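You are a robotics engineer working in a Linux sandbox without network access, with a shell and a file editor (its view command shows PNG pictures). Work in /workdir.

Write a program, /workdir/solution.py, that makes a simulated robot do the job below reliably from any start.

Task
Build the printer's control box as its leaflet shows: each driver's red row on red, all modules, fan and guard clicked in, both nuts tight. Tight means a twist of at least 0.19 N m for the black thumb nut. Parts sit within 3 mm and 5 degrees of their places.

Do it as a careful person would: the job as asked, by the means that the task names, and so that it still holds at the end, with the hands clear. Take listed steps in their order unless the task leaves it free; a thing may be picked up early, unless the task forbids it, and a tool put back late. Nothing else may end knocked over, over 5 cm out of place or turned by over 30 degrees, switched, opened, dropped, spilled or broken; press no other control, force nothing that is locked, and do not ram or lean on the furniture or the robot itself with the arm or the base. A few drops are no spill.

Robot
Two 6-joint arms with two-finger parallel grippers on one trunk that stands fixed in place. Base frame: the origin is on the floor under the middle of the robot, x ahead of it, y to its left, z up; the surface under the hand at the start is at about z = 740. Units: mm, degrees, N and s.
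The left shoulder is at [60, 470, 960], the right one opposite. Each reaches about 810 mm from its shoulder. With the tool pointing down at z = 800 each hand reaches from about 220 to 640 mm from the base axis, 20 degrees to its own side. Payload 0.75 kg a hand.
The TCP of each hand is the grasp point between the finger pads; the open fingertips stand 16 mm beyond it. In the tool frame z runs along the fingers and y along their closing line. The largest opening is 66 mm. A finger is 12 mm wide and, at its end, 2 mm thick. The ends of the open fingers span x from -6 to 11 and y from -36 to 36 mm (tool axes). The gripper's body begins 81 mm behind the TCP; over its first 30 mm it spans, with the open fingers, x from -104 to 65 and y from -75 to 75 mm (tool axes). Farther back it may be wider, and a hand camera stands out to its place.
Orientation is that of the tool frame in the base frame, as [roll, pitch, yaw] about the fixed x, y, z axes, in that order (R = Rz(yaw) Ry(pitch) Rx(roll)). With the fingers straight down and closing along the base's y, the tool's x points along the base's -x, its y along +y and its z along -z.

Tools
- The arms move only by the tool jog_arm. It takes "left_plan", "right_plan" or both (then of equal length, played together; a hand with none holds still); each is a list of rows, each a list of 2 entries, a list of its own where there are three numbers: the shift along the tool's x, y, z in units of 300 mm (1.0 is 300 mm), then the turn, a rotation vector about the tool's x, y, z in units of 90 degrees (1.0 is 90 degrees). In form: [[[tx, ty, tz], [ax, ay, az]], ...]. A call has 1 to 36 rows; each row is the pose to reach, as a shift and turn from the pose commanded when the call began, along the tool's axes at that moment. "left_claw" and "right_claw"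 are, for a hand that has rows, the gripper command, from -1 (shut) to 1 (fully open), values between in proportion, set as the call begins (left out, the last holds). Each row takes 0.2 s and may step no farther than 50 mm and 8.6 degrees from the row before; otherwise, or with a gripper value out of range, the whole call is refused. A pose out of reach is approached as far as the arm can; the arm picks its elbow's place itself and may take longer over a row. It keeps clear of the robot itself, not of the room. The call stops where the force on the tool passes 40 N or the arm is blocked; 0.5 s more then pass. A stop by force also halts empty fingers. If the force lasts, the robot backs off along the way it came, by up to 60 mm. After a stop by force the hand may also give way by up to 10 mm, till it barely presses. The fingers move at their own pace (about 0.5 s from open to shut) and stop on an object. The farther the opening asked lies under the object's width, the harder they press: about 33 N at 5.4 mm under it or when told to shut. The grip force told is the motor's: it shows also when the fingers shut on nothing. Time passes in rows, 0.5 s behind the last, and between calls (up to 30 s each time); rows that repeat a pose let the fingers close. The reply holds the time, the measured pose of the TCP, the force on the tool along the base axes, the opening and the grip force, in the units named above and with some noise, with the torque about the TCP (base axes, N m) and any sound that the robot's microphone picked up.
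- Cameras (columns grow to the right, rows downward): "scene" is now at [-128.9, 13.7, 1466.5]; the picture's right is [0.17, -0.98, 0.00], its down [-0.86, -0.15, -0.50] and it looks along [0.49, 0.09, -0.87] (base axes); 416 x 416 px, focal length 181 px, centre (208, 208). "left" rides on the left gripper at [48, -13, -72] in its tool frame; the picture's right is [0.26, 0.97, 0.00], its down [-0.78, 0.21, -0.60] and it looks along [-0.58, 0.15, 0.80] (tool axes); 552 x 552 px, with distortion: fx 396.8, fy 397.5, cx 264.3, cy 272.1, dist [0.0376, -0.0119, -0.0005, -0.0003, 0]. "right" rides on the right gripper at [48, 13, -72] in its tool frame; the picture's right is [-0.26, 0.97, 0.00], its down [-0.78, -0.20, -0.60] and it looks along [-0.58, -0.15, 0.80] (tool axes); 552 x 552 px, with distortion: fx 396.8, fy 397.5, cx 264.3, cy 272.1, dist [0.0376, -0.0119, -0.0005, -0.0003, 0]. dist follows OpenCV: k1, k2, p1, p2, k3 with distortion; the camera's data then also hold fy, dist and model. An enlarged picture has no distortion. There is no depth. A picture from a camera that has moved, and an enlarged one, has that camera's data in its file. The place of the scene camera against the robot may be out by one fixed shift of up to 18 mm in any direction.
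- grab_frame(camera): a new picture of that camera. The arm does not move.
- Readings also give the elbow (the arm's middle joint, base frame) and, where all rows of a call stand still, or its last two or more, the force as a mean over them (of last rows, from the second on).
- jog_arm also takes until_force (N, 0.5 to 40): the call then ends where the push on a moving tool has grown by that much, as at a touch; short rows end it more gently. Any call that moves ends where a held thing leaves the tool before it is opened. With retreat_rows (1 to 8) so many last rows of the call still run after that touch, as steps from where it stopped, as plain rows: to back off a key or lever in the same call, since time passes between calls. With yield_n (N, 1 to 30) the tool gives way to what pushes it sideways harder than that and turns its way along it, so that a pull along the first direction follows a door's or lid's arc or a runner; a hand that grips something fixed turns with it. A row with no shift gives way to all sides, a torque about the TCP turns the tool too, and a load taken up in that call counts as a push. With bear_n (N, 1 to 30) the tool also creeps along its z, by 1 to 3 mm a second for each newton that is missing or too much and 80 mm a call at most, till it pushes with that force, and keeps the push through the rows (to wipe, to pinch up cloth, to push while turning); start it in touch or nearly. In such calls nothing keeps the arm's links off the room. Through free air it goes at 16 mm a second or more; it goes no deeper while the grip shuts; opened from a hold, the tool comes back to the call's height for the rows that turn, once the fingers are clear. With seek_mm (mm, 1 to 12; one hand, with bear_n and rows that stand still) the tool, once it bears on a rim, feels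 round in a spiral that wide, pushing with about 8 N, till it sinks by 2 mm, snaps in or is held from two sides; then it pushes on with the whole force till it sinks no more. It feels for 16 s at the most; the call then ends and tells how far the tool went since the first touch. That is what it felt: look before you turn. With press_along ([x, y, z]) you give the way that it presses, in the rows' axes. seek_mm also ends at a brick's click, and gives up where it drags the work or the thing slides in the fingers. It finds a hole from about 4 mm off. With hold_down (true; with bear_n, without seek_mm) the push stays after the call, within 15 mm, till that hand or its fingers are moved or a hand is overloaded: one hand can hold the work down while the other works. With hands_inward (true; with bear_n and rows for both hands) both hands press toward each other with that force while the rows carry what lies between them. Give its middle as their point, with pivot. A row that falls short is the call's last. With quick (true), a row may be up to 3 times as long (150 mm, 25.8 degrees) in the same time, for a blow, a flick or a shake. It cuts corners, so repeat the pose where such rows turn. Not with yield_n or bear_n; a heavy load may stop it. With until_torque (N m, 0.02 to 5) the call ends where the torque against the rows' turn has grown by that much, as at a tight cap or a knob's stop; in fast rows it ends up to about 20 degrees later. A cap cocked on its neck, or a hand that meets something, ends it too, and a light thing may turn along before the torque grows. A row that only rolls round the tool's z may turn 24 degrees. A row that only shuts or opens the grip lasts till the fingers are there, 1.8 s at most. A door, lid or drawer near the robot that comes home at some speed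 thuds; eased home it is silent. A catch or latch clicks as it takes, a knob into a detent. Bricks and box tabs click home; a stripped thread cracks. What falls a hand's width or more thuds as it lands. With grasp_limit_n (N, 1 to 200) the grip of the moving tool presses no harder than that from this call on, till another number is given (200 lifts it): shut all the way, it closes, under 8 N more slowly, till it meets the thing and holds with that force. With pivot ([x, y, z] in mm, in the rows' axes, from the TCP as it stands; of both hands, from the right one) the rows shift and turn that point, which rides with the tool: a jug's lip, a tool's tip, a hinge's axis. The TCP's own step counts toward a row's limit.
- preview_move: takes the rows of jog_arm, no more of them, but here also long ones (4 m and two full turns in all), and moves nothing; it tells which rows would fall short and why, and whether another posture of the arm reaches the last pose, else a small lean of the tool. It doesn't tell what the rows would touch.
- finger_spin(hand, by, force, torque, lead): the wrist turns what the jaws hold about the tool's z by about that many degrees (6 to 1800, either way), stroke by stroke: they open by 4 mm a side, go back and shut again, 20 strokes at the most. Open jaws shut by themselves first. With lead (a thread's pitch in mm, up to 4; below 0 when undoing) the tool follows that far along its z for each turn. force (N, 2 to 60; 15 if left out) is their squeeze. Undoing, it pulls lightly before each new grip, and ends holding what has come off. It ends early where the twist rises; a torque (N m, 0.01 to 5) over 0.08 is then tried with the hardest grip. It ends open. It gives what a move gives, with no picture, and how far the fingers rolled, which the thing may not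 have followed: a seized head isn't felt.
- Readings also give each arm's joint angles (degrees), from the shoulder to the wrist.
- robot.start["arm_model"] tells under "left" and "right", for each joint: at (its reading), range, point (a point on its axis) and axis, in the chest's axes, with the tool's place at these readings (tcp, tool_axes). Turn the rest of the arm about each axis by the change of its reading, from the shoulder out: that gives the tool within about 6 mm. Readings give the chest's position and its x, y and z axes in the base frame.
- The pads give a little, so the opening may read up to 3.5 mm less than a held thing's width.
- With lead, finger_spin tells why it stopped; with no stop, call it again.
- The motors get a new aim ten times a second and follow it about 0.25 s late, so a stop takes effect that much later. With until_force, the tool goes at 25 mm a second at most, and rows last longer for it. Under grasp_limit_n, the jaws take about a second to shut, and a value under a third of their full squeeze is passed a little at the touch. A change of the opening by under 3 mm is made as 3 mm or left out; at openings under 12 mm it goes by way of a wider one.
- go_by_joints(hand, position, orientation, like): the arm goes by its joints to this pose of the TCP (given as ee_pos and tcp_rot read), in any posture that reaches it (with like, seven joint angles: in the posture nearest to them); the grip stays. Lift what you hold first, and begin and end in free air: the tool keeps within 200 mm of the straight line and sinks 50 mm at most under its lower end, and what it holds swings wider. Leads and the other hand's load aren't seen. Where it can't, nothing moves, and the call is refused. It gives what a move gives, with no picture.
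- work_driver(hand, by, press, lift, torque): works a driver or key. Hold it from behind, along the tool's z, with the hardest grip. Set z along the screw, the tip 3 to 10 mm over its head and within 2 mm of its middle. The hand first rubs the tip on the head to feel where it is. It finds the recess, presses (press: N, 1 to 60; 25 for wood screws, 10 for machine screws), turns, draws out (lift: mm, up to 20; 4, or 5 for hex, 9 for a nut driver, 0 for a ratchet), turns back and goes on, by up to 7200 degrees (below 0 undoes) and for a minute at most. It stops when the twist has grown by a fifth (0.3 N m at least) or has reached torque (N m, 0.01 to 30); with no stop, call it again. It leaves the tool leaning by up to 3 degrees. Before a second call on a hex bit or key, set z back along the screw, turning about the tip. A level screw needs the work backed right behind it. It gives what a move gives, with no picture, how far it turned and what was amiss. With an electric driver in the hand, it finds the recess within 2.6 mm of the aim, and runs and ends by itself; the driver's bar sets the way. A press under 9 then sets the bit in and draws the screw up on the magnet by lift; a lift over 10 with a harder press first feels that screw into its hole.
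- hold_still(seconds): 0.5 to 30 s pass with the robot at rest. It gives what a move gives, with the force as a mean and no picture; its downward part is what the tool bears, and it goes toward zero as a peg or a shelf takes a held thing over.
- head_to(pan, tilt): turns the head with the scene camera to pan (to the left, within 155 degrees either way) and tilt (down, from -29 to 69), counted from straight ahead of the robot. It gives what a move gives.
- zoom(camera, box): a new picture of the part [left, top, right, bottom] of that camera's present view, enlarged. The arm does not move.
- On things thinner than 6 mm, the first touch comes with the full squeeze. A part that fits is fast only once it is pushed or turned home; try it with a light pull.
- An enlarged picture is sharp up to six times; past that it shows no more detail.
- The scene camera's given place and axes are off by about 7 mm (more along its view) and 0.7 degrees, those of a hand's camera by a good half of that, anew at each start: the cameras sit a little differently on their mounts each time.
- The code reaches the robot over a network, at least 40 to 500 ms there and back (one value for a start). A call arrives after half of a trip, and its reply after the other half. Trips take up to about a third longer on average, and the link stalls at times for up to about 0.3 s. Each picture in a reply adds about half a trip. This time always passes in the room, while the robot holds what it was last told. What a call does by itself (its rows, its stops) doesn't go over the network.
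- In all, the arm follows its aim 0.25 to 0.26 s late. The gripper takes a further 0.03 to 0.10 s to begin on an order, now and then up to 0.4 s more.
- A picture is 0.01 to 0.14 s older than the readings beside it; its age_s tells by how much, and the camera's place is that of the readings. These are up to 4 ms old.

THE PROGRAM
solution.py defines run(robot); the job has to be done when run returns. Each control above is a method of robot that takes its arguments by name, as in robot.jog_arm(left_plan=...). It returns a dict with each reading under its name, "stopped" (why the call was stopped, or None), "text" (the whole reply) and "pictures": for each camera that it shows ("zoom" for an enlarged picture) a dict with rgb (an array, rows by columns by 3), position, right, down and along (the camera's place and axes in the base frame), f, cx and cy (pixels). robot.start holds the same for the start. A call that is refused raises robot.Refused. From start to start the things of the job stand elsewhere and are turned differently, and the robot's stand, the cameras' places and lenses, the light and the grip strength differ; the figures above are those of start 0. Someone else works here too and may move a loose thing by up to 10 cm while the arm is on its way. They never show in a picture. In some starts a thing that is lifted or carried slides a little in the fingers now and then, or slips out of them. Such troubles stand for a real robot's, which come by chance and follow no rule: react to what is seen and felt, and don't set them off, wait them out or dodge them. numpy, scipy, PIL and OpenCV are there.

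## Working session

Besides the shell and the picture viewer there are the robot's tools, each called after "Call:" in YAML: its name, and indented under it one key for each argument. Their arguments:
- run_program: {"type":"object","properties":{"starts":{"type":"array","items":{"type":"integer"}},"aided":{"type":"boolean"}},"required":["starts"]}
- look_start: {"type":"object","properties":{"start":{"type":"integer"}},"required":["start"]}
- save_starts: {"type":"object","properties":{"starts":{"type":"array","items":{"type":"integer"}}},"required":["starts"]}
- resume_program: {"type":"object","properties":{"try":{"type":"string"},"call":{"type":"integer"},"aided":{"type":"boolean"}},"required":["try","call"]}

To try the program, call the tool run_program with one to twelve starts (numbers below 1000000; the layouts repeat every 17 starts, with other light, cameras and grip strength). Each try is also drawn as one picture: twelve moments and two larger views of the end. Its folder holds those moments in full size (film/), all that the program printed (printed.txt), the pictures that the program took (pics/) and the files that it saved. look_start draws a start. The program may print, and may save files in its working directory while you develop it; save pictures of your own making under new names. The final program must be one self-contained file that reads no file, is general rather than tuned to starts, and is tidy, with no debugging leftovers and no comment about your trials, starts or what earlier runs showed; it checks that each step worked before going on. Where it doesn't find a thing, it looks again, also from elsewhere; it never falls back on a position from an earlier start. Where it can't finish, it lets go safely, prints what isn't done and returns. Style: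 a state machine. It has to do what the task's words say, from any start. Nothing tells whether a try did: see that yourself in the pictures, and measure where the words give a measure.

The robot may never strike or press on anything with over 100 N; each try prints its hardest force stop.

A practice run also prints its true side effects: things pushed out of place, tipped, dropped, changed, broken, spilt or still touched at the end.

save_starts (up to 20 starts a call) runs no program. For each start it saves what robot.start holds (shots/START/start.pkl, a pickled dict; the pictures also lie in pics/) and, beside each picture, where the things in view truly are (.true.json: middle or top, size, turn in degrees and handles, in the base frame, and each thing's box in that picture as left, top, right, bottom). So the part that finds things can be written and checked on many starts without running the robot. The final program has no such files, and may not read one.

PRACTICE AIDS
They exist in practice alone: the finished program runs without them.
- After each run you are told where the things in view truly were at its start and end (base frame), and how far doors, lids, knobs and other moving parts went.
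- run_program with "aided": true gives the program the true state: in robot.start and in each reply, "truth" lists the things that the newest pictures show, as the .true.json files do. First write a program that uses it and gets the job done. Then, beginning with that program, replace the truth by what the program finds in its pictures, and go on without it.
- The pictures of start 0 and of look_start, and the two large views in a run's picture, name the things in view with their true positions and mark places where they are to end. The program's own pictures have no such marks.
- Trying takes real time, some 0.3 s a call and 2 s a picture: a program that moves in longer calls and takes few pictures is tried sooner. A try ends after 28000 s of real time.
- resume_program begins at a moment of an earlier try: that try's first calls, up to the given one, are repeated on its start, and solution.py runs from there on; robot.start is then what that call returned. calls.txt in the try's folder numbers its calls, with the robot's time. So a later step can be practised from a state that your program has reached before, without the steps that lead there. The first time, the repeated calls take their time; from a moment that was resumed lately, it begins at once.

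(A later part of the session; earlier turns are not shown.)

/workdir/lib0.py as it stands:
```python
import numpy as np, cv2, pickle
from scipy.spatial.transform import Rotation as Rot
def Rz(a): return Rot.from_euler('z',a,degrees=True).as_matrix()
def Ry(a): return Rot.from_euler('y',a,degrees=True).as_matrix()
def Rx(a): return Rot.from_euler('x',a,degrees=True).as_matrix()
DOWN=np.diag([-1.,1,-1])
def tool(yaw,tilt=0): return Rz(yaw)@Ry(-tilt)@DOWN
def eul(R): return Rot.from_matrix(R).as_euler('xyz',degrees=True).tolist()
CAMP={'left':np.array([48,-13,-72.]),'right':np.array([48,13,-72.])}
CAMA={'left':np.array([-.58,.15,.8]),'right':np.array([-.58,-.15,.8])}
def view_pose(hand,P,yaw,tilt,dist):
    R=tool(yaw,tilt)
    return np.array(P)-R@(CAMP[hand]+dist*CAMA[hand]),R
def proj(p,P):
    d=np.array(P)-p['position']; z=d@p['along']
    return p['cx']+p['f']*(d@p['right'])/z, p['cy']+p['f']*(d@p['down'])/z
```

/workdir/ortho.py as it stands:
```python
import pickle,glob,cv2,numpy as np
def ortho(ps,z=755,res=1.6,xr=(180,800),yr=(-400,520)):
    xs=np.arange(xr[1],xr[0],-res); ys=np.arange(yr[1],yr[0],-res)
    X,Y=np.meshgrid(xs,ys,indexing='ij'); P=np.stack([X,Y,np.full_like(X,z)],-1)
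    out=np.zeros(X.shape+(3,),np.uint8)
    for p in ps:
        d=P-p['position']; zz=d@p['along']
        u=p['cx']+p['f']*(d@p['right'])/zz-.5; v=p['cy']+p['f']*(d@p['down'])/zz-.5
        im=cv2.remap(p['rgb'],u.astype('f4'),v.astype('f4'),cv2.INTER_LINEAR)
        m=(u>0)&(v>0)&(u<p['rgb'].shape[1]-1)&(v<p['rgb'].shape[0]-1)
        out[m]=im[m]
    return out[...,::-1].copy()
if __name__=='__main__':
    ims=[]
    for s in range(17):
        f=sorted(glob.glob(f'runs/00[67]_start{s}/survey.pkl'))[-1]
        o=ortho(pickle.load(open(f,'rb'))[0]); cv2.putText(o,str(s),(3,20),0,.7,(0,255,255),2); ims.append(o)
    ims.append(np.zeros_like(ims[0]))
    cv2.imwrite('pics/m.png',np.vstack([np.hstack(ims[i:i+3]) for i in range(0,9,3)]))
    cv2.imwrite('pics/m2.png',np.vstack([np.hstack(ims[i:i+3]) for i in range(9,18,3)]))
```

View /workdir/pics/m.png

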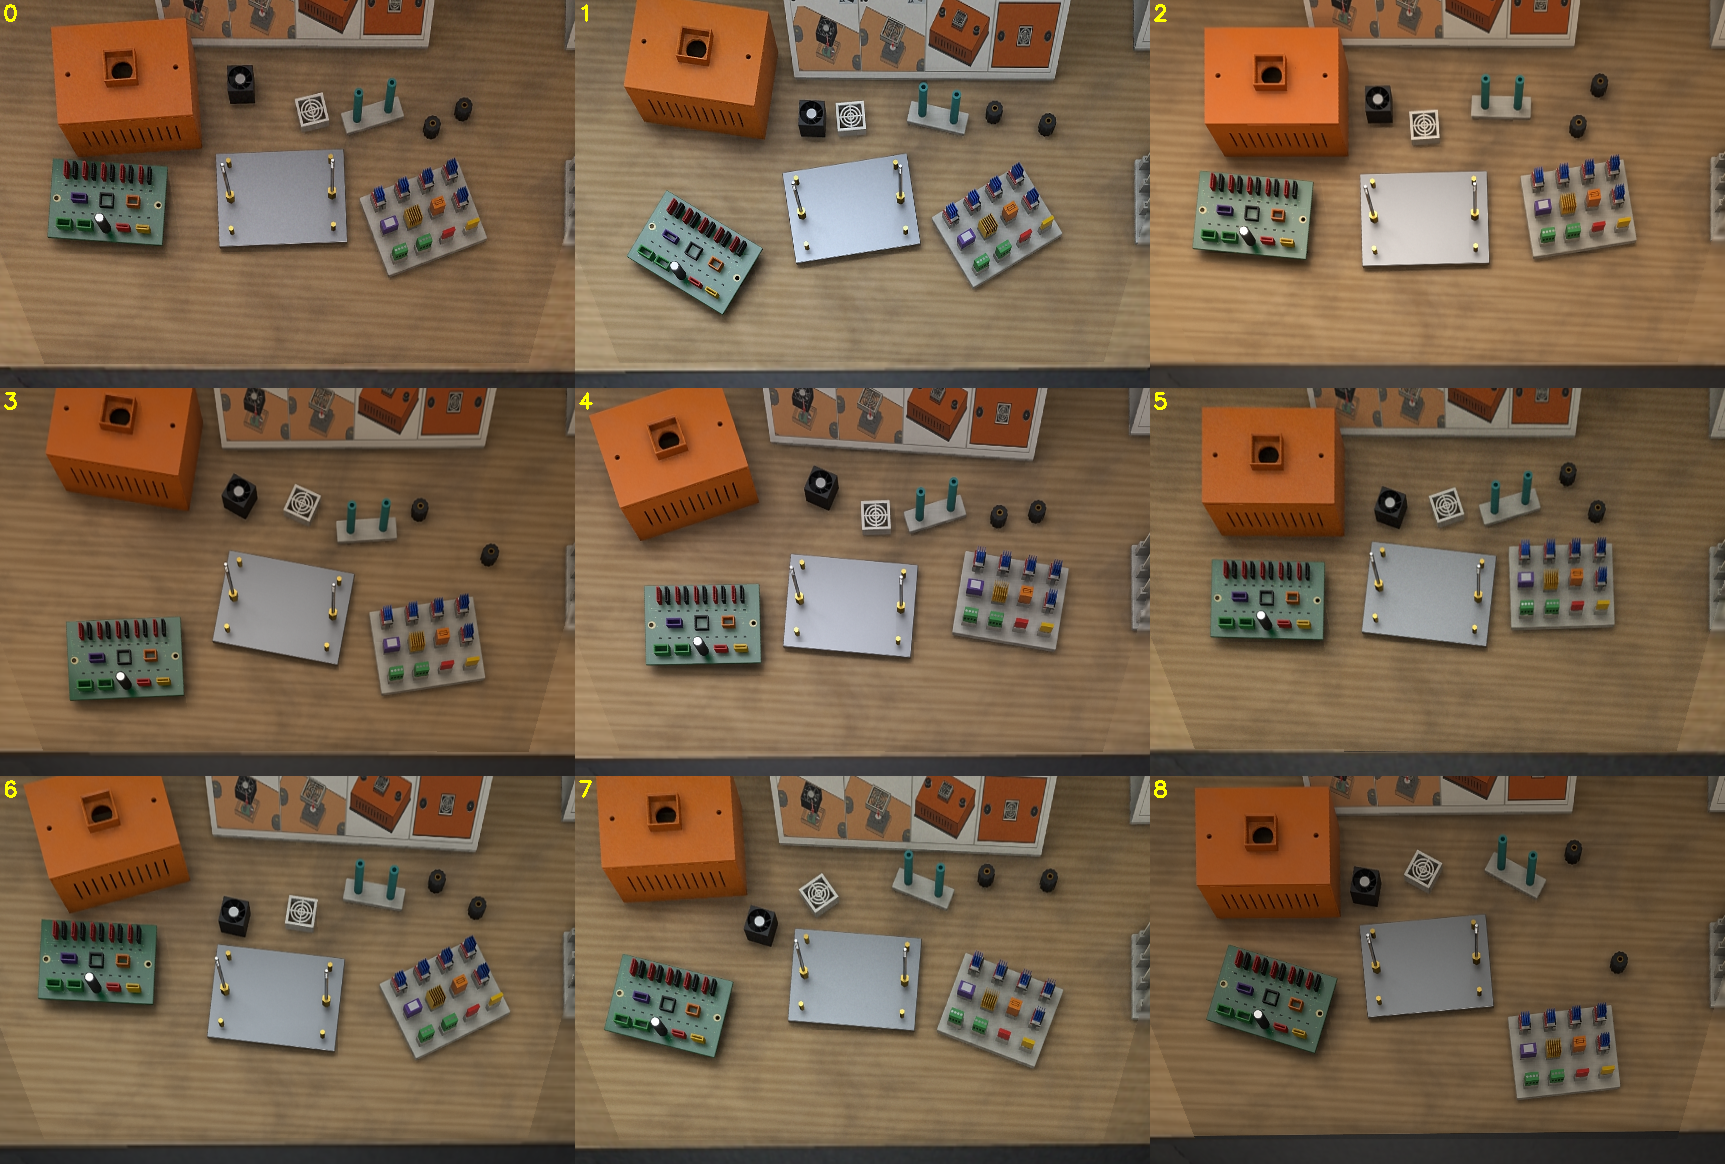

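View /workdir/pics/m2.png

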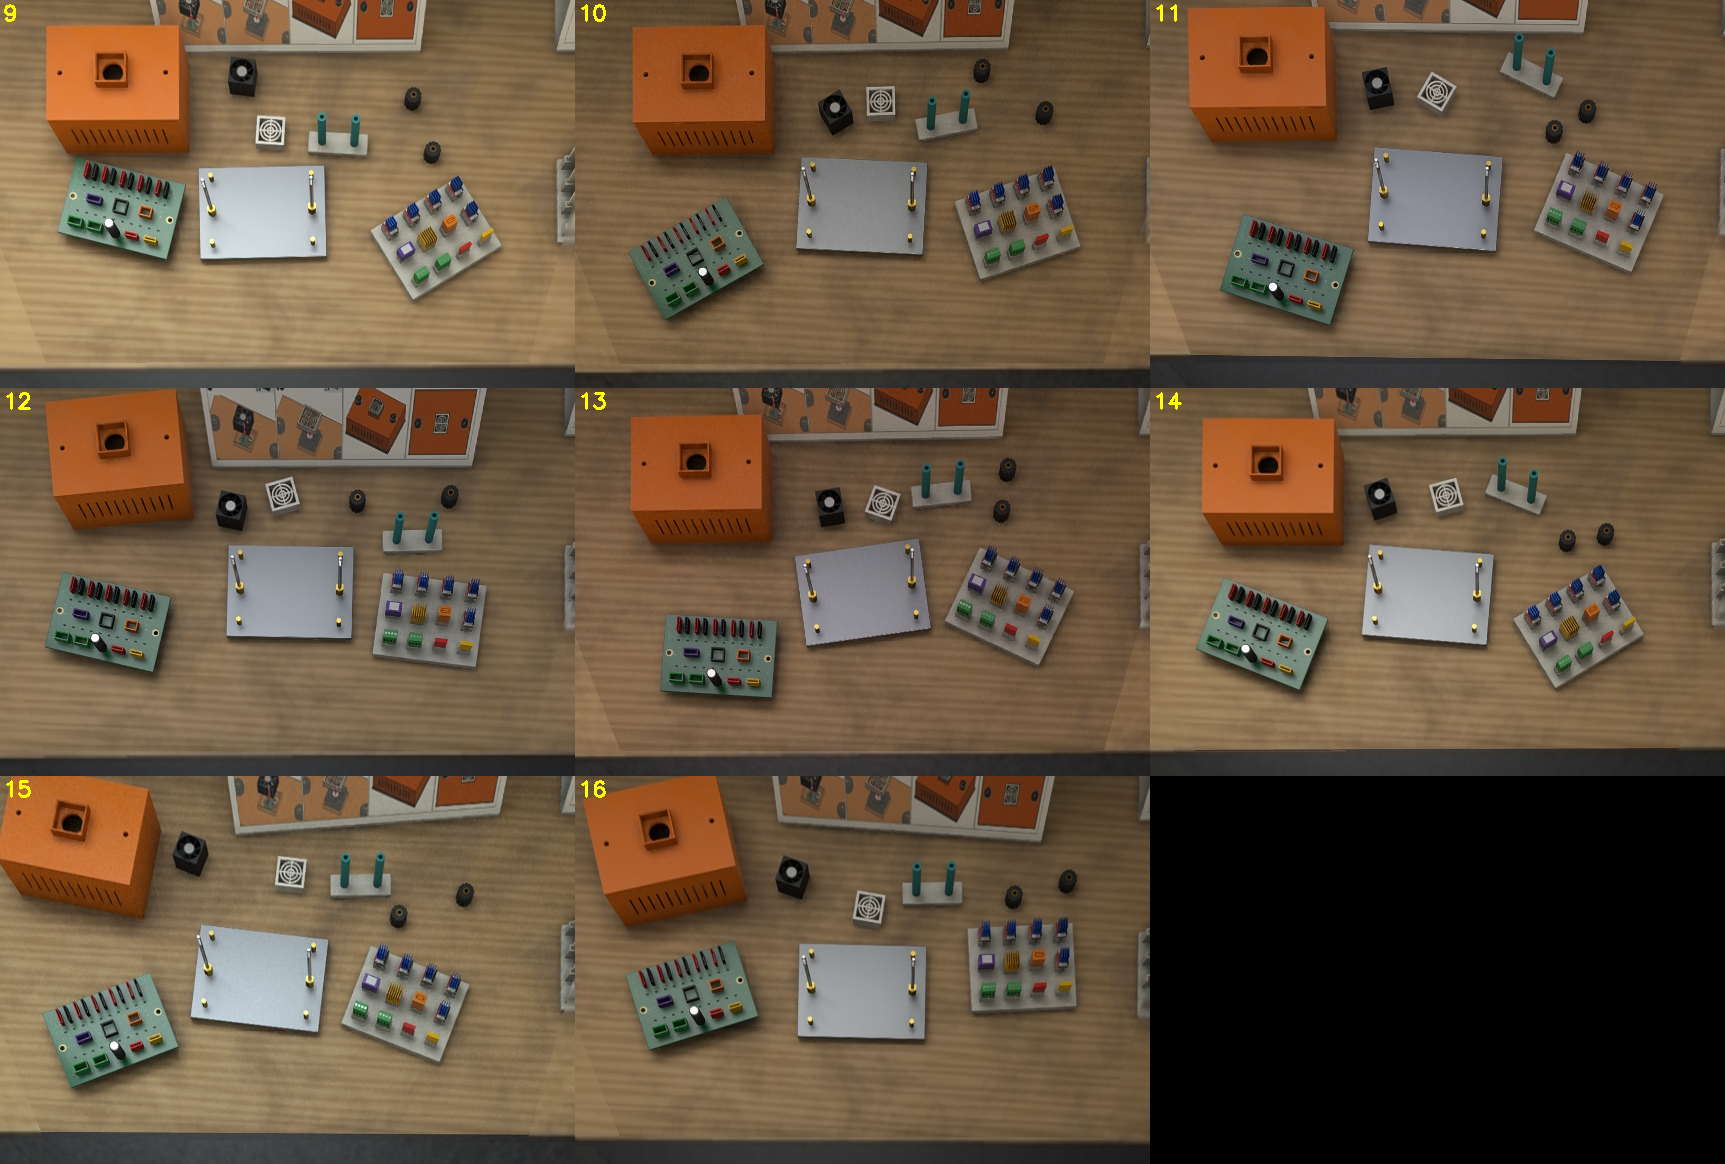

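```bash
cd /workdir
cat lib0.py > solution.py; cat >> solution.py <<'E'
def run(robot):
    out=[]
    def shot(hand,box,tag,r0):
        r=robot.zoom(camera=hand,box=[int(b) for b in box]); p=r['pictures']['zoom']; p['tag']=tag; p['hand']=hand
        p['read']={k:v for k,v in r0.items() if k not in('pictures','text')}; out.append(p); return p
    def view(hand,P,yaw,tilt,dist,tag,zooms=()):
        pos,R=view_pose(hand,P,yaw,tilt,dist)
        try: r=robot.go_by_joints(hand=hand,position=pos.tolist(),orientation=eul(R))
        except robot.Refused as e:
            print('refused',tag,yaw,tilt,str(e)[:60]); return
        r0=robot.hold_still(seconds=0.7)
        p=shot(hand,[0,0,552,552],tag,r0)
        for Q,h in zooms:
            u,v=proj(p,Q); u=np.clip(u,h,552-h); v=np.clip(v,h,552-h)
            shot(hand,[u-h,v-h,u+h,v+h],tag+'z',r0)
    # start 4
    robot.go_by_joints(hand='right',position=[220,-520,1080],orientation=[180,0,180])
    B=(421,303,756)
    for yaw,tilt,d in ((0,-30,260),(0,5,230),(-90,0,240),(90,0,240),(150,25,260),(-45,10,220),(45,10,220)):
        view('left',B,yaw,tilt,d,'board',[(B,170),(B,80)])
    view('left',(421,303,745),0,38,250,'boardlow',[(B,170)])
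    B=(455,71,760)
    for yaw,tilt,d in ((0,0,330),(-90,0,330),(-40,10,300),(-150,30,330)):
        view('left',B,yaw,tilt,d,'plate',[(B,170),((462,150,780),70),((448,-8,780),70)])
    B=(665,334,790)
    for yaw,tilt,d in ((18,0,300),(-20,15,260),(-160,35,280)):
        view('left',B,yaw,tilt,d,'hood',[(B,170),(B,70)])
    for yaw,tilt,d in ((-24,15,220),(-60,20,220),(0,20,220)):
        view('left',(620,70,750),yaw,tilt,d,'fan',[((639,115,750),65),((595,35,745),65)])
    robot.go_by_joints(hand='left',position=[220,520,1080],orientation=[180,0,180])
    B=(460,-184,760)
    for yaw,tilt,d in ((-10,-30,260),(-10,5,220),(80,5,220),(170,25,240),(35,10,200),(-55,0,220),(-10,30,220)):
        view('right',B,yaw,tilt,d,'holder',[(B,170)]+[((B[0]+a,B[1]+b,760),80) for a in(-25,25) for b in(-35,35)])
    for yaw,tilt,d in ((20,15,220),(60,20,220)):
        view('right',(600,-120,760),yaw,tilt,d,'sleeve',[((605,-65,766),90),((595,-160,747),50)])
    # fingers
    for yaw in (0,90,180):
      robot.go_by_joints(hand='right',position=[300,-30,840],orientation=eul(tool(yaw)))
      for claw in (1,-0.4):
        robot.jog_arm(right_plan=[[[0,0,0],[0,0,0]]]*4,right_claw=claw)
        view('left',(300,-30,870),-90,50,290,'fingers',[((300,-30,850),80)])
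    for hand in('left','right'):
        robot.go_by_joints(hand=hand,position=[300,300 if hand=='left' else -300,900],orientation=[180,0,180])
        for claw in (1,0.3,-0.4,-1):
            r0=robot.jog_arm(**{hand+'_plan':[[[0,0,0],[0,0,0]]]*4,hand+'_claw':claw})
            print(claw,r0[hand+'_finger_gap'])
            shot(hand,[0,0,552,552],'own',r0)
    pickle.dump(out,open('views.pkl','wb'))
E
```

```text
(no output)
```

Call:
run_program:
  starts: [4]

```text
start 4: the program ran to its end; ended at 141 s after 189 calls; force stops 0; side effects: none; picture: runs/008_start4/film.png
truly, at the start (base frame, mm): steel base plate middle [455.0, 71.0, 775.0], turned -95.0 degrees; main board middle [421.0, 303.0, 766.0], turned -89.0 degrees; vented hood middle [665.0, 334.0, 772.0], turned -72.0 degrees; motor driver middle [518.0, -133.0, 761.0], turned -100.0 degrees; motor driver middle [512.0, -172.0, 761.0], turned -100.0 degrees; motor driver middle [505.0, -212.0, 761.0], turned -100.0 degrees; motor driver middle [498.0, -251.0, 761.0], turned -100.0 degrees; motor driver middle [453.0, -243.0, 761.0], turned -100.0 degrees; radio module middle [473.0, -125.0, 757.0], turned -100.0 degrees; heat sink middle [466.0, -164.0, 758.0], turned -100.0 degrees; heater relay middle [459.0, -204.0, 759.0], turned -100.0 degrees; terminal block middle [428.0, -117.0, 759.0], turned -100.0 degrees; terminal block middle [421.0, -156.0, 759.0], turned -100.0 degrees; red blade fuse middle [414.0, -196.0, 760.0], turned -100.0 degrees; yellow blade fuse middle [407.0, -235.0, 760.0], turned -100.0 degrees; cooling fan middle [639.0, 115.0, 750.0], turned -114.0 degrees
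truly, at the end (base frame, mm): steel base plate middle [455.0, 71.0, 775.0], turned -95.0 degrees; main board middle [421.0, 303.0, 766.0], turned -89.0 degrees; vented hood middle [665.0, 334.0, 772.0], turned -72.0 degrees; heat sink middle [466.0, -164.0, 758.0], turned -100.0 degrees; terminal block middle [428.0, -117.0, 759.0], turned -100.0 degrees; terminal block middle [421.0, -156.0, 759.0], turned -100.0 degrees; red blade fuse middle [414.0, -196.0, 760.0], turned -100.0 degrees; yellow blade fuse middle [407.0, -235.0, 760.0], turned -100.0 degrees; cooling fan middle [639.0, 115.0, 750.0], turned -114.0 degrees; fan guard middle [597.0, 30.0, 745.0], turned -88.0 degrees; poppy pane middle [434.0, -430.0, 792.0], turned -90.0 degrees; module holder middle [463.0, -184.0, 748.0], turned -100.0 degrees; panel rack middle [485.0, -430.0, 750.0], turned -90.0 degrees; poppy pane middle [537.0, -430.0, 792.0], turned -90.0 degrees; lantern base middle [485.0, -590.0, 760.0], turned -90.0 degrees; peg strip middle [604.0, -65.0, 750.0], turned -73.0 degrees
refused board 150 25 it found no way there; nothing moved
refused boardlow 0 38 it found no way there; nothing moved
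refused plate -150 30 it found no way there; nothing moved
refused hood -160 35 it found no way there; nothing moved
refused holder 170 25 it found no way there; nothing moved
1 66.0
0.3 43.0
-0.4 20.0
-1 0.0
1 66.0
0.3 43.0
-0.4 20.0
-1 0.0
```

```bash
cd /workdir; cat > pk.py <<'E'
import pickle,sys,cv2,numpy as np
def sheet(ims,out,cols,size,labels=None):
    L=[]
    for i,im in enumerate(ims):
        s=size/max(im.shape[:2]); im=cv2.resize(im,None,fx=s,fy=s,interpolation=cv2.INTER_CUBIC if s>1 else cv2.INTER_AREA)
        c=np.zeros((size,size,3),np.uint8); c[:im.shape[0],:im.shape[1]]=im[:size,:size]
        if labels: cv2.putText(c,str(labels[i]),(3,14),0,0.5,(255,255,0),1)
        L.append(c)
    while len(L)%cols: L.append(np.zeros_like(L[0]))
    cv2.imwrite(out,np.vstack([np.hstack(L[i:i+cols]) for i in range(0,len(L),cols)])[...,::-1])
if __name__=='__main__':
    V=pickle.load(open(sys.argv[1],'rb'))
    if len(sys.argv)==2: print(' '.join(f"{i}:{v.get('tag')}" for i,v in enumerate(V)))
    else:
        idx=[int(a) for a in sys.argv[4:]]
        sheet([V[i]['rgb'] for i in idx],'pics/m.png',int(sys.argv[2]),int(sys.argv[3]),idx)
E
python3 pk.py runs/008_start4/views.pkl; python3 - <<'E'
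import pickle
V=pickle.load(open('/workdir/runs/008_start4/views.pkl','rb'))
print({k:v for k,v in V[0].items() if k not in('rgb','read')})
E
```

```text
0:board 1:boardz 2:boardz 3:board 4:boardz 5:boardz 6:board 7:boardz 8:boardz 9:board 10:boardz 11:boardz 12:board 13:boardz 14:boardz 15:board 16:boardz 17:boardz 18:plate 19:platez 20:platez 21:platez 22:plate 23:platez 24:platez 25:platez 26:plate 27:platez 28:platez 29:platez 30:hood 31:hoodz 32:hoodz 33:hood 34:hoodz 35:hoodz 36:fan 37:fanz 38:fanz 39:fan 40:fanz 41:fanz 42:fan 43:fanz 44:fanz 45:holder 46:holderz 47:holderz 48:holderz 49:holderz 50:holderz 51:holder 52:holderz 53:holderz 54:holderz 55:holderz 56:holderz 57:holder 58:holderz 59:holderz 60:holderz 61:holderz 62:holderz 63:holder 64:holderz 65:holderz 66:holderz 67:holderz 68:holderz 69:holder 70:holderz 71:holderz 72:holderz 73:holderz 74:holderz 75:holder 76:holderz 77:holderz 78:holderz 79:holderz 80:holderz 81:sleeve 82:sleevez 83:sleevez 84:sleeve 85:sleevez 86:sleevez 87:fingers 88:fingersz 89:fingers 90:fingersz 91:fingers 92:fingersz 93:fingers 94:fingersz 95:fingers 96:fingersz 97:fingers 98:fingersz 99:own 100:own 101:own 102:own 103:own 104:own 105:own 106:own
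{'position': array([ 394. ,  263.7, 1009.2]), 'right': array([-0.221 ,  0.9661,  0.1341]), 'down': array([0.9705, 0.2042, 0.1286]), 'along': array([ 0.0969,  0.1586, -0.9826]), 'f': 402.8, 'cx': 264.3, 'cy': 271.8, 'age_s': 0.034, 'tag': 'board', 'hand': 'left'}
```

```bash
cd /workdir; python3 pk.py runs/008_start4/views.pkl 4 414 88 90 92 94 96 98 87 91 99 100 101 102
```

```text
(no output)
```

View /workdir/pics/m.png

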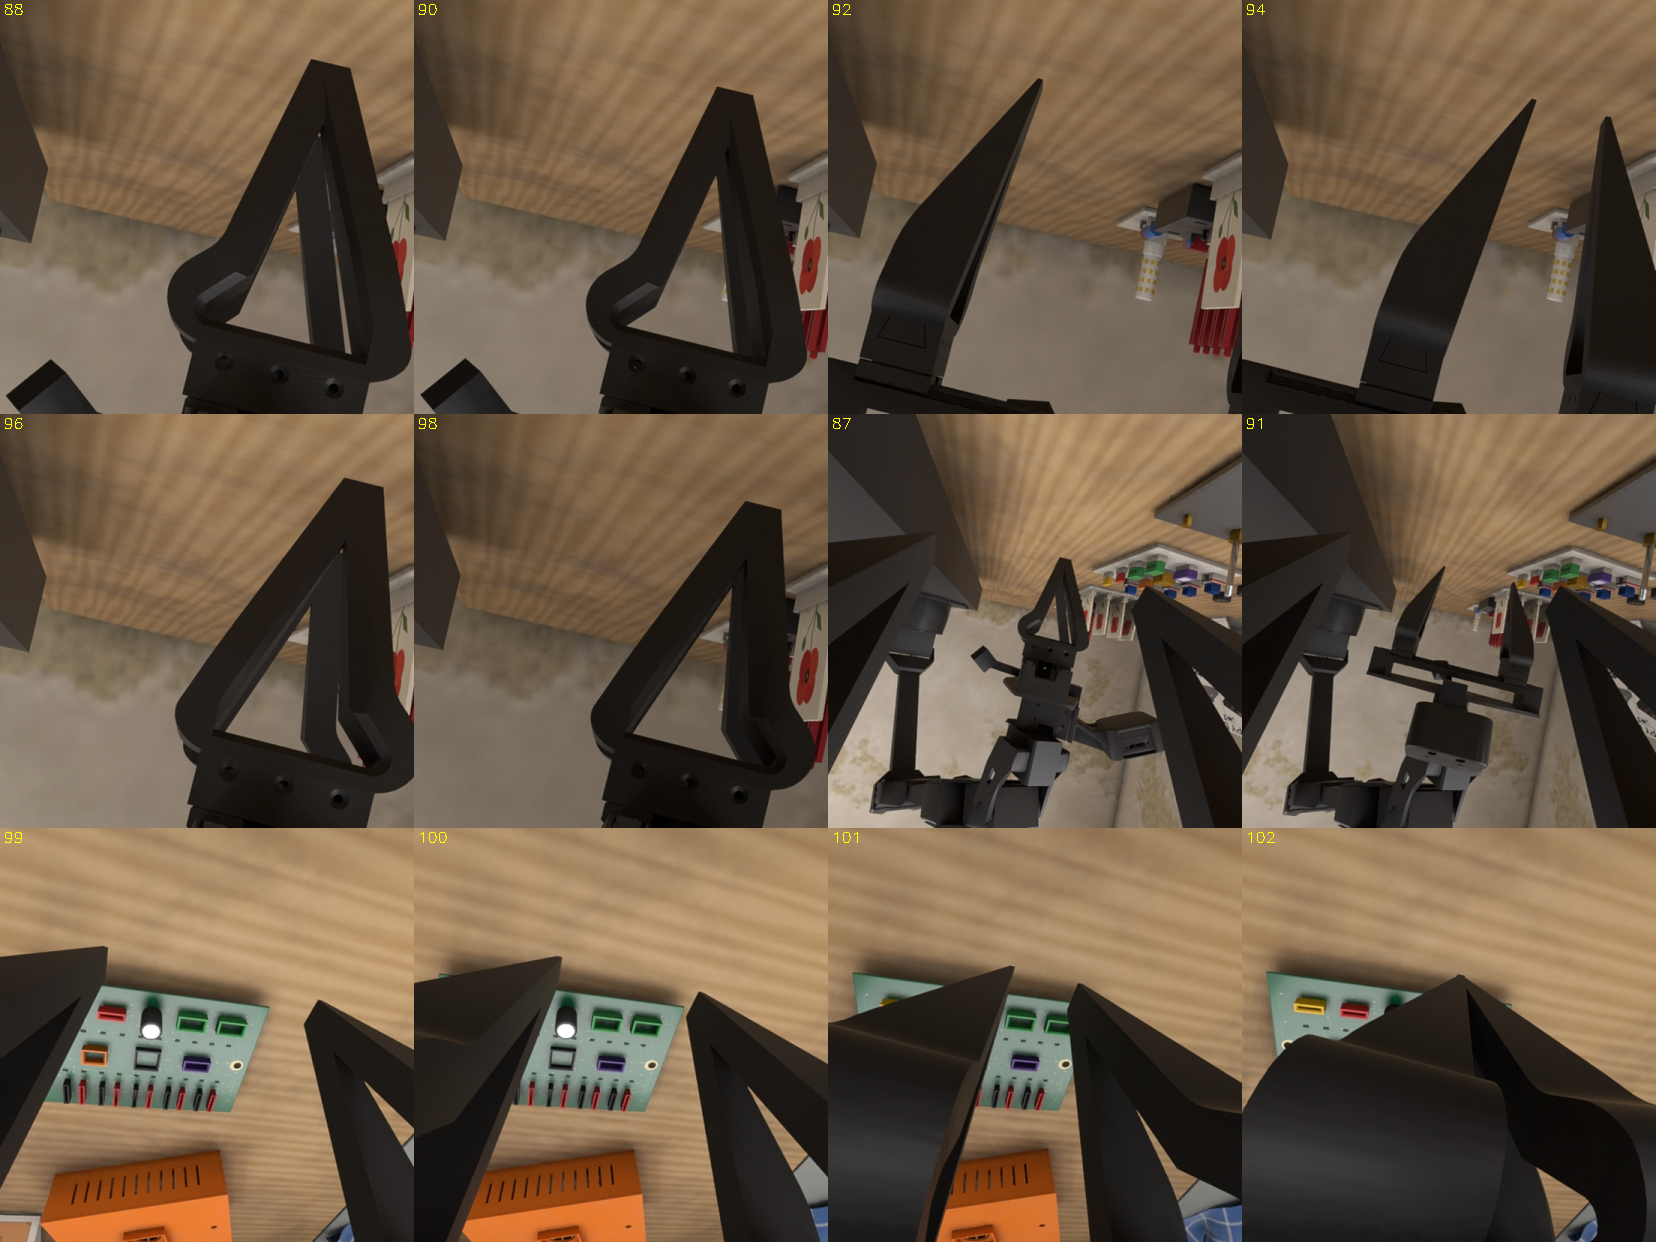

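```bash
mkdir -p /workdir/src; cd /workdir; cat > src/a_geom.py <<'E'
"""Builds the printer's control box, step by step as its leaflet shows.

Every part has a small 3-D model.  The head camera finds the parts roughly, the
hand cameras fit the models' edges to measure them against the fingers, and the
arms close the remaining gap by looking and moving in turn.  Lengths are in mm
and angles in degrees.  A pose is a 4 x 4 matrix.  A part's own x runs to the
right and its y away from the builder, as in the leaflet.
"""
import cv2
import numpy as np
from scipy.spatial.transform import Rotation

TABLE = 740.0
UP = np.array([0.0, 0.0, 1.0])


# ---------------------------------------------------------------- geometry

def pose(position=(0, 0, 0), turn=None):
    T = np.eye(4)
    T[:3, 3] = position
    if turn is not None:
        T[:3, :3] = turn
    return T


def shift(x=0.0, y=0.0, z=0.0):
    return pose((x, y, z))


def rot(vector):
    return Rotation.from_rotvec(np.asarray(vector, float), degrees=True).as_matrix()


def rotvec(R):
    return Rotation.from_matrix(R[:3, :3]).as_rotvec(degrees=True)


def spin(angle):
    return pose(turn=rot((0, 0, angle)))


def flat(x, y, z, yaw):
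    return pose((x, y, z), rot((0, 0, yaw)))


def inv(T):
    return pose(-T[:3, :3].T @ T[:3, 3], T[:3, :3].T)


def apply(T, points):
    return np.asarray(points, float) @ T[:3, :3].T + T[:3, 3]


def yaw_of(T):
    return np.degrees(np.arctan2(T[1, 0] - T[0, 1], T[0, 0] + T[1, 1]))


def tilt_of(T):
    return np.degrees(np.arccos(np.clip(T[2, 2], -1, 1)))


def wrap(angle, period=360.0):
    return (angle + period / 2) % period - period / 2


def unit(v):
    v = np.asarray(v, float)
    return v / np.maximum(np.linalg.norm(v, axis=-1, keepdims=True), 1e-9)


def norm(v):
    return float(np.linalg.norm(v))


def nudged(T, step):
    """T shifted by step[:3] and turned about its origin by step[3:], in the outer axes."""
    return pose(T[:3, 3] + step[:3], rot(step[3:]) @ T[:3, :3])


def between(A, B):
    """The step for which nudged(A, step) is B."""
    return np.r_[B[:3, 3] - A[:3, 3], rotvec(B[:3, :3] @ A[:3, :3].T)]
E
cat > src/b_shape.py <<'E'


# ---------------------------------------------------------------- solids

class Shape:
    """A rigid thing made of coloured boxes and upright cylinders."""

    def __init__(self):
        self.solids = []

    def box(self, x, y, width, depth, bottom, top, colour, edges=True):
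        self.solids.append((x, y, (bottom + top) / 2, width / 2, depth / 2, (top - bottom) / 2, 0, edges, *colour))
        return self

    def disc(self, x, y, diameter, bottom, top, colour, edges=True):
        self.solids.append((x, y, (bottom + top) / 2, diameter / 2, diameter / 2, (top - bottom) / 2, 1, edges, *colour))
        return self

    def frame(self, x, y, width, depth, wall, bottom, top, colour):
        for side in (-1, 1):
            self.box(x + side * (width - wall) / 2, y, wall, depth, bottom, top, colour)
            self.box(x, y + side * (depth - wall) / 2, width - 2 * wall, wall, bottom, top, colour)
        return self

    def add(self, other, offset=(0, 0, 0)):
        self.solids += [(*np.add(s[:3], offset), *s[3:]) for s in other.solids]
        return self

    def cast(self, origin, rays):
        """Nearest hit of each ray: its distance in ray lengths, and the colour seen there."""
        S = np.array(self.solids)
        depth = np.full(len(rays), np.inf)
        colour = np.zeros((len(rays), 3))
        rays = np.where(np.abs(rays) < 1e-9, 1e-9, rays)
        length = np.linalg.norm(rays, axis=1)
        to_middle = S[:, :3] - origin
        reach = np.sqrt(np.maximum((to_middle ** 2).sum(1) - (S[:, 3:6] ** 2).sum(1), 0))
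        inside = reach == 0
        along = to_middle.astype('f4') @ (rays / length[:, None]).T.astype('f4')
        k, n = np.nonzero((along > reach[:, None] - 0.01) | inside[:, None])
        o, d, half = -to_middle[k], rays[n], S[k, 3:6]
        near = (-np.sign(d) * half - o) / d
        far = (np.sign(d) * half - o) / d
        round_ = np.nonzero(S[k, 6])[0]
        if len(round_):
            a = (d[round_, :2] ** 2).sum(1)
            b = (d[round_, :2] * o[round_, :2]).sum(1)
            root = b * b - a * ((o[round_, :2] ** 2).sum(1) - half[round_, 0] ** 2)
            gap = np.where(root > 0, np.sqrt(np.abs(root)), -1e9)
            near[round_, 0] = near[round_, 1] = (-b - gap) / a
            far[round_, 0] = far[round_, 1] = (-b + gap) / a
        enter = np.maximum(np.maximum(near[:, 0], near[:, 1]), near[:, 2])
        leave = np.minimum(np.minimum(far[:, 0], far[:, 1]), far[:, 2])
        hit = np.nonzero((enter < leave) & (enter > 0))[0]
        hit = hit[np.argsort(-enter[hit], kind='stable')]
        shade = np.where(near[hit, 2] >= enter[hit], 1.0, np.where(near[hit, 0] >= enter[hit], 0.62, 0.58))
        depth[n[hit]] = enter[hit]
        colour[n[hit]] = S[k[hit], 8:] * shade[:, None]
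        return depth, colour

    def edge_points(self, origin, spacing):
        """Points on the edges that face origin, with their directions; spacing is an angle in radians."""
        S = np.array(self.solids)
        S = S[S[:, 7] > 0]
        starts, ends = [], []
        B = S[S[:, 6] == 0]
        for axis in range(3):
            i, j = (axis + 1) % 3, (axis + 2) % 3
            for si in (-1, 1):
                for sj in (-1, 1):
                    corner = np.zeros(3)
                    corner[[axis, i, j]] = -1, si, sj
                    a = B[:, :3] + B[:, 3:6] * corner
                    facing = (si * (origin[i] - a[:, i]) > 0) | (sj * (origin[j] - a[:, j]) > 0)
                    if i == 2 or j == 2:
                        facing &= (B[:, 5] > 0.05) | (corner[2] > 0)
                    corner[axis] = 1
                    starts.append(a[facing])
                    ends.append((B[:, :3] + B[:, 3:6] * corner)[facing])
        points, ways = [], []
        for x, y, z, radius, _, height in S[S[:, 6] == 1, :6]:
            toward = origin[:2] - (x, y)
            count = int(np.clip(6.3 * radius / (spacing * norm(origin - (x, y, z))), 8, 120))
            angle = np.arange(count) * 2 * np.pi / count
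            ring = np.c_[np.cos(angle), np.sin(angle), np.zeros(count)]
            for level in (z + height, z - height)[:1 + (height > 0.05)]:
                points.append((x, y, level) + radius * ring)
                ways.append(np.cross(UP, ring))
            if norm(toward) > 1.05 * radius:
                for side in (-1, 1):
                    a = np.arctan2(toward[1], toward[0]) + side * np.arccos(radius / norm(toward))
                    rim = np.array([[x + radius * np.cos(a), y + radius * np.sin(a), z]])
                    starts.append(rim - height * UP)
                    ends.append(rim + height * UP)
        a, b = np.vstack(starts), np.vstack(ends)
        seen = np.linalg.norm(unit(a - origin) - unit(b - origin), axis=1)
        count = np.minimum((seen / spacing + 0.35).astype(int), 150)
        index = np.repeat(np.arange(len(a)), count)
        share = (np.arange(len(index)) - np.repeat(np.cumsum(count) - count, count) + 0.5) / count[index]
        points.append(a[index] + (b - a)[index] * share[:, None])
        ways.append(unit(b - a)[index])
        return np.vstack(points), np.vstack(ways)
E
cat > meas.py <<'E'
import pickle,cv2,numpy as np
exec(open('src/a_geom.py').read())
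from pk import sheet
V=pickle.load(open('runs/008_start4/views.pkl','rb'))
def cam(p): 
    R=np.c_[p['right'],p['down'],p['along']]; u,_,v=np.linalg.svd(R); return pose(p['position'],u@v)
def grid(im,out,scale=2,step=50):
    im=cv2.resize(im,None,fx=scale,fy=scale,interpolation=cv2.INTER_CUBIC)
    for t in range(0,im.shape[0]//scale,step):
        cv2.line(im,(t*scale,0),(t*scale,8),(255,255,0),1);cv2.putText(im,str(t),(t*scale,20),0,.4,(255,255,0))
        cv2.line(im,(0,t*scale),(8,t*scale),(255,255,0),1);cv2.putText(im,str(t),(10,t*scale),0,.4,(255,255,0))
    cv2.imwrite(out,im[...,::-1])
E
python3 pk.py runs/008_start4/views.pkl 3 552 1 46 19 31 37 38
```

```text
(no output)
```

View /workdir/pics/m.png

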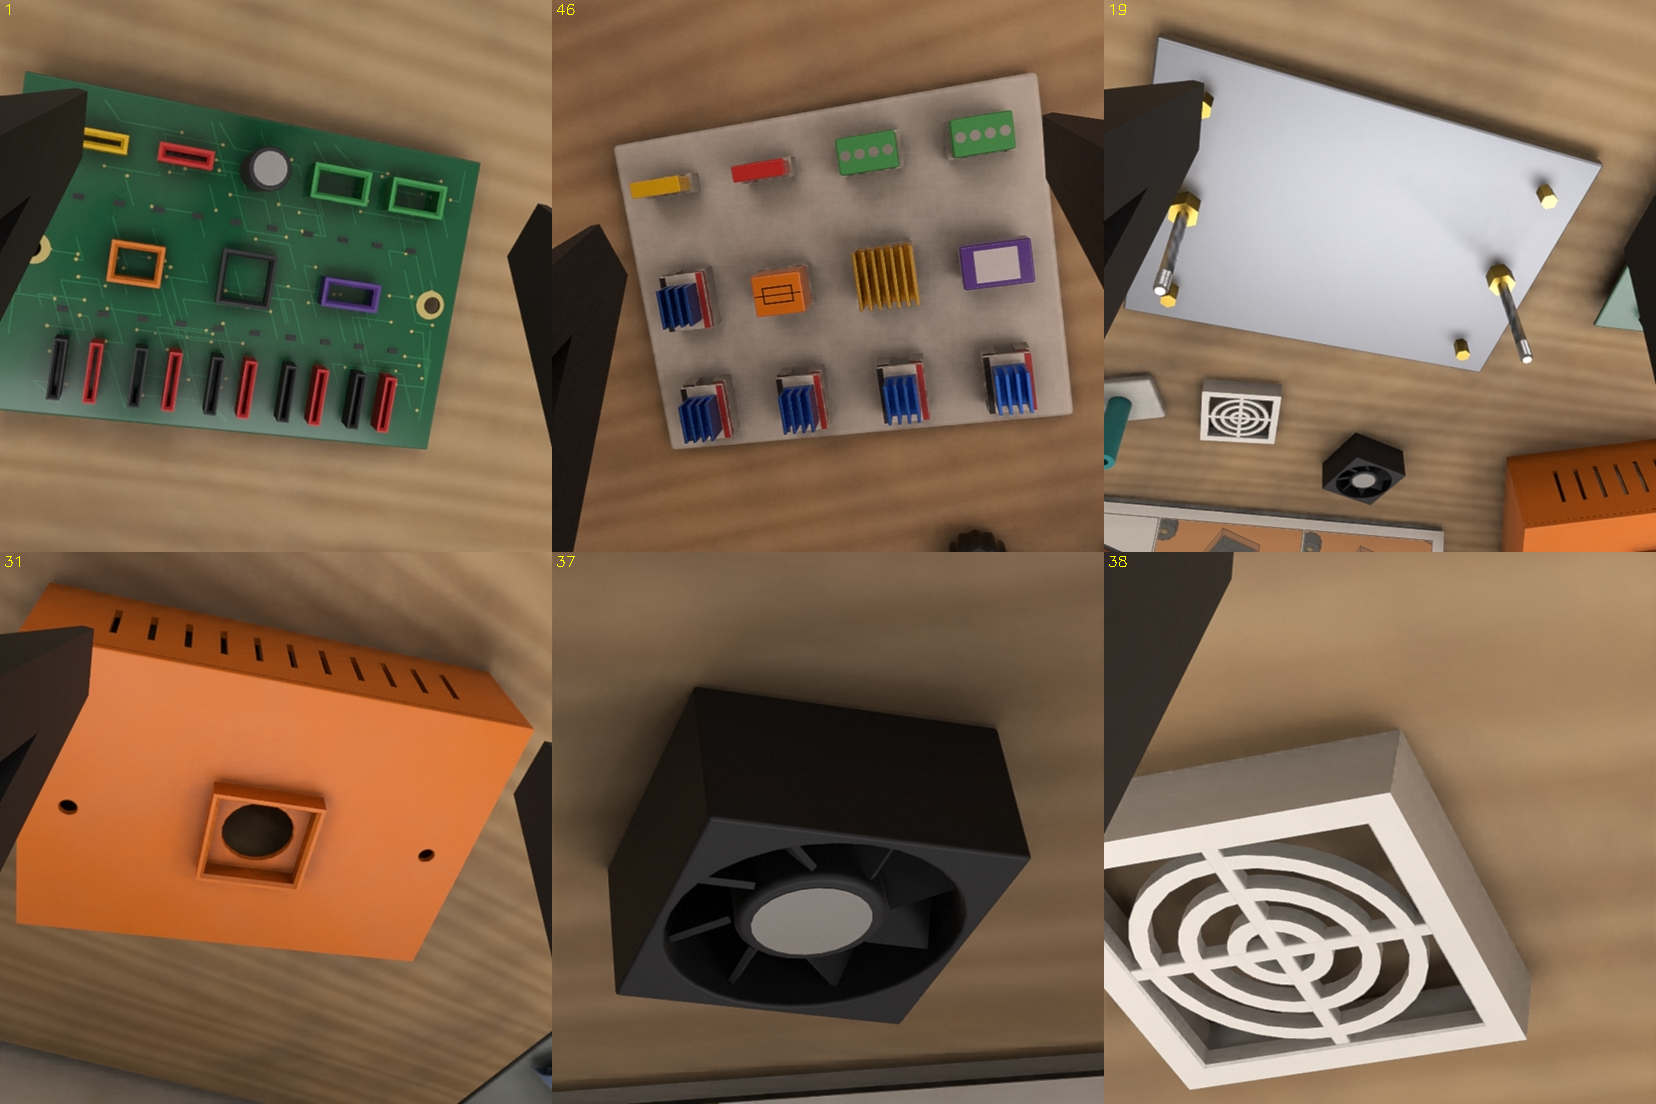

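```bash
cd /workdir; cat > m1.py <<'E'
exec(open('meas.py').read())
from scipy.optimize import least_squares
np.set_printoptions(precision=1,suppress=True)
def pnp(p,T0,P,uv,w=0.02):
    C=inv(cam(p))@T0
    def res(s):
        X=apply(nudged(C,s),P); return np.r_[(X[:,:2]/X[:,2:]*p['f']+(p['cx'],p['cy'])-uv).ravel(),s*w]
    o=least_squares(res,np.zeros(6)); print('pnp',o.x,np.abs(o.fun[:-6]).max()); return nudged(C,o.x)
def hit(p,C,uv,z):
    I=inv(C); d=I[:3,:3]@np.r_[(np.array(uv)-(p['cx'],p['cy']))/p['f'],1]; o=I[:3,3]; return (o+d*(z-o[2])/d[2])[:2]
p=V[1];C=pnp(p,flat(421,303,755.6,-89),[(90,-62,0),(-90,-62,0),(-90,62,0)],np.array([(26,71),(479,162),(426,448)]))
print('hole',hit(p,C,(430,305),0),hit(p,C,(444,305),0),hit(p,C,(439,305),0))
for n,pts,z in [('red',[(160,142),(215,150),(213,171),(158,161)],7),('t1',[(315,163),(372,173),(367,205),(310,195)],7),('t2',[(392,177),(447,186),(441,218),(387,209)],7),('or',[(113,240),(166,248),(160,288),(107,281)],6),('bk',[(224,250),(277,258),(269,311),(216,304)],4),('pu',[(325,281),(381,288),(376,313),(321,306)],7),('cap',[(268,169),(291,169),(285,169)],22),('d1k',[(56,343),(65,345),(56,399),(47,398)],8),('d1r',[(91,346),(101,347),(92,403),(83,402)],8),('d5k',[(354,377),(365,378),(357,428),(347,428)],8),('d5r',[(386,381),(397,382),(389,432),(379,431)],8),('ye',[(130,134),(127,155)],7)]:
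    print(n,[hit(p,C,q,z) for q in pts])
p=V[46];o=np.array([552,0])
C=pnp(p,flat(463,-184,746,-100),[(80,-62,0),(-80,-62,0),(-80,62,0),(80,62,0)],np.array([(615,147),(1036,73),(1072,413),(673,448)])-o,w=1)
for n,pts,z in [('c',[(615,147),(1036,73),(1072,413),(673,448)],0),('term',[(950,121),(1012,111),(1015,148),(953,157)],24),('radio',[(961,248),(1030,240),(1034,284),(964,290)],20),('relay',[(752,280),(803,274),(807,313),(756,318)],24)]:
    print(n,[hit(p,C,np.array(q)-o,z) for q in pts])
p=V[19];o=np.array([1104,0])
C=pnp(p,flat(455,71,743,-95),[(102,-74,0),(-102,-74,0),(-102,74,0),(102,74,0)],np.array([(1160,39),(1602,166),(1480,371),(1127,308)])-o)
for z in(10,12,14):
  print(z,[hit(p,C,np.array(q)-o,z) for q in [(1549,200),(1463,353),(1168,299),(1501,283),(1184,215)]])
print([hit(p,C,np.array(q)-o,67) for q in [(1527,359),(1160,291)]])
p=V[31];o=np.array([0,552])
C=pnp(p,flat(665,334,796,-72),[(-100,-72,0),(-100,72,0),(100,72,0),(-100,-72,-56)],np.array([(533,728),(413,961),(17,921),(495,670)])-o)
print([hit(p,C,np.array(q)-o,0) for q in [(68,806),(426,855),(434,855),(257,829),(294,834)]],[hit(p,C,np.array(q)-o,8) for q in [(212,796),(326,810),(299,889),(196,876),(218,801)]])
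for a in (116,153,449): 
    pass
E
python3 m1.py; python3 pk.py runs/008_start4/views.pkl 3 552 53 55 60 78 20 83
```

```text
pnp [-12.1   0.3  -2.4  -0.8  -4.   -2.8] 0.0008978998138786665
hole [-79.8   0.3] [-86.1  -0.5] [-83.9  -0.2]
red [array([ 40.3, -45.4]), array([ 20.1, -46.2]), array([ 19.6, -38.4]), array([ 40. , -38.5])]
t1 [array([-18.6, -48.3]), array([-42. , -48.6]), array([-42.2, -35.9]), array([-18.7, -35.9])]
t2 [array([-50.5, -48.5]), array([-74.3, -49. ]), array([-74.3, -36. ]), array([-50.7, -35.8])]
or [array([51.8, -7.3]), array([32.4, -7.3]), array([32.4,  7.9]), array([51.8,  8. ])]
bk [array([10.5, -9.7]), array([-10.5,  -9.8]), array([-10.8,  11.3]), array([10.3, 11.4])]
pu [array([-30.4,  -3.8]), array([-54. ,  -4.3]), array([-53.8,   6. ]), array([-30.5,   6.2])]
cap [array([  1.9, -41.6]), array([ -6.4, -43.1]), array([ -4.2, -42.7])]
d1k [array([66.3, 32.7]), array([63.1, 33.1]), array([63.6, 53.4]), array([66.8, 53.4])]
d1r [array([54. , 32.4]), array([50.5, 32.3]), array([50.8, 53.6]), array([54. , 53.6])]
d5k [array([-48.9,  32.8]), array([-53.6,  32.7]), array([-54. ,  53.6]), array([-49.7,  54. ])]
d5r [array([-62.8,  32.9]), array([-67.6,  32.8]), array([-68.1,  54. ]), array([-63.6,  53.9])]
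ye [array([ 51.1, -46.2]), array([ 51.1, -38.6])]
pnp [  1.   -1.5 -14.8   1.4   0.    4.1] 3.867723624790102
c [array([ 81.3, -63.1]), array([-81. , -63.2]), array([-80.4,  63.5]), array([80.4, 62.9])]
term [array([-47.8, -49.6]), array([-67.8, -49.4]), array([-67.4, -37.5]), array([-47.3, -37.7])]
radio [array([-46.3,  -6.7]), array([-69.4,  -6.2]), array([-69.,   9.]), array([-45.5,   8. ])]
relay [array([28. , -5.8]), array([ 9.2, -5.5]), array([10. ,  8.6]), array([28.8,  8.1])]
pnp [-13.6  -8.  -11.9   1.9  -2.5  -3.2] 0.17428633734181176
10 [array([-80.3, -54.3]), array([-80.1,  52.6]), array([81.9, 53.1]), array([-79.5,  -0.9]), array([81.1,  0.1])]
12 [array([-79.1, -55.4]), array([-79. ,  50.8]), array([81.7, 51.3]), array([-78.4,  -2.3]), array([81. , -1.3])]
14 [array([-78. , -56.4]), array([-77.9,  48.9]), array([81.6, 49.4]), array([-77.3,  -3.8]), array([80.8, -2.7])]
[array([-78.1,  -3.6]), array([81. , -3.1])]
pnp [-9.9 -2.5 -7.1  1.3 -0.9 -2.9] 3.219945025046286
[array([78.5, -0.6]), array([-79.9,  -0.9]), array([-83.6,  -1.5]), array([-0.9, -2.3]), array([-17.4,  -2.4])] [array([ 21.6, -22.2]), array([-25.5, -23.6]), array([-25. ,  22.4]), array([21.8, 22.2]), array([ 18.8, -20.2])]
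```

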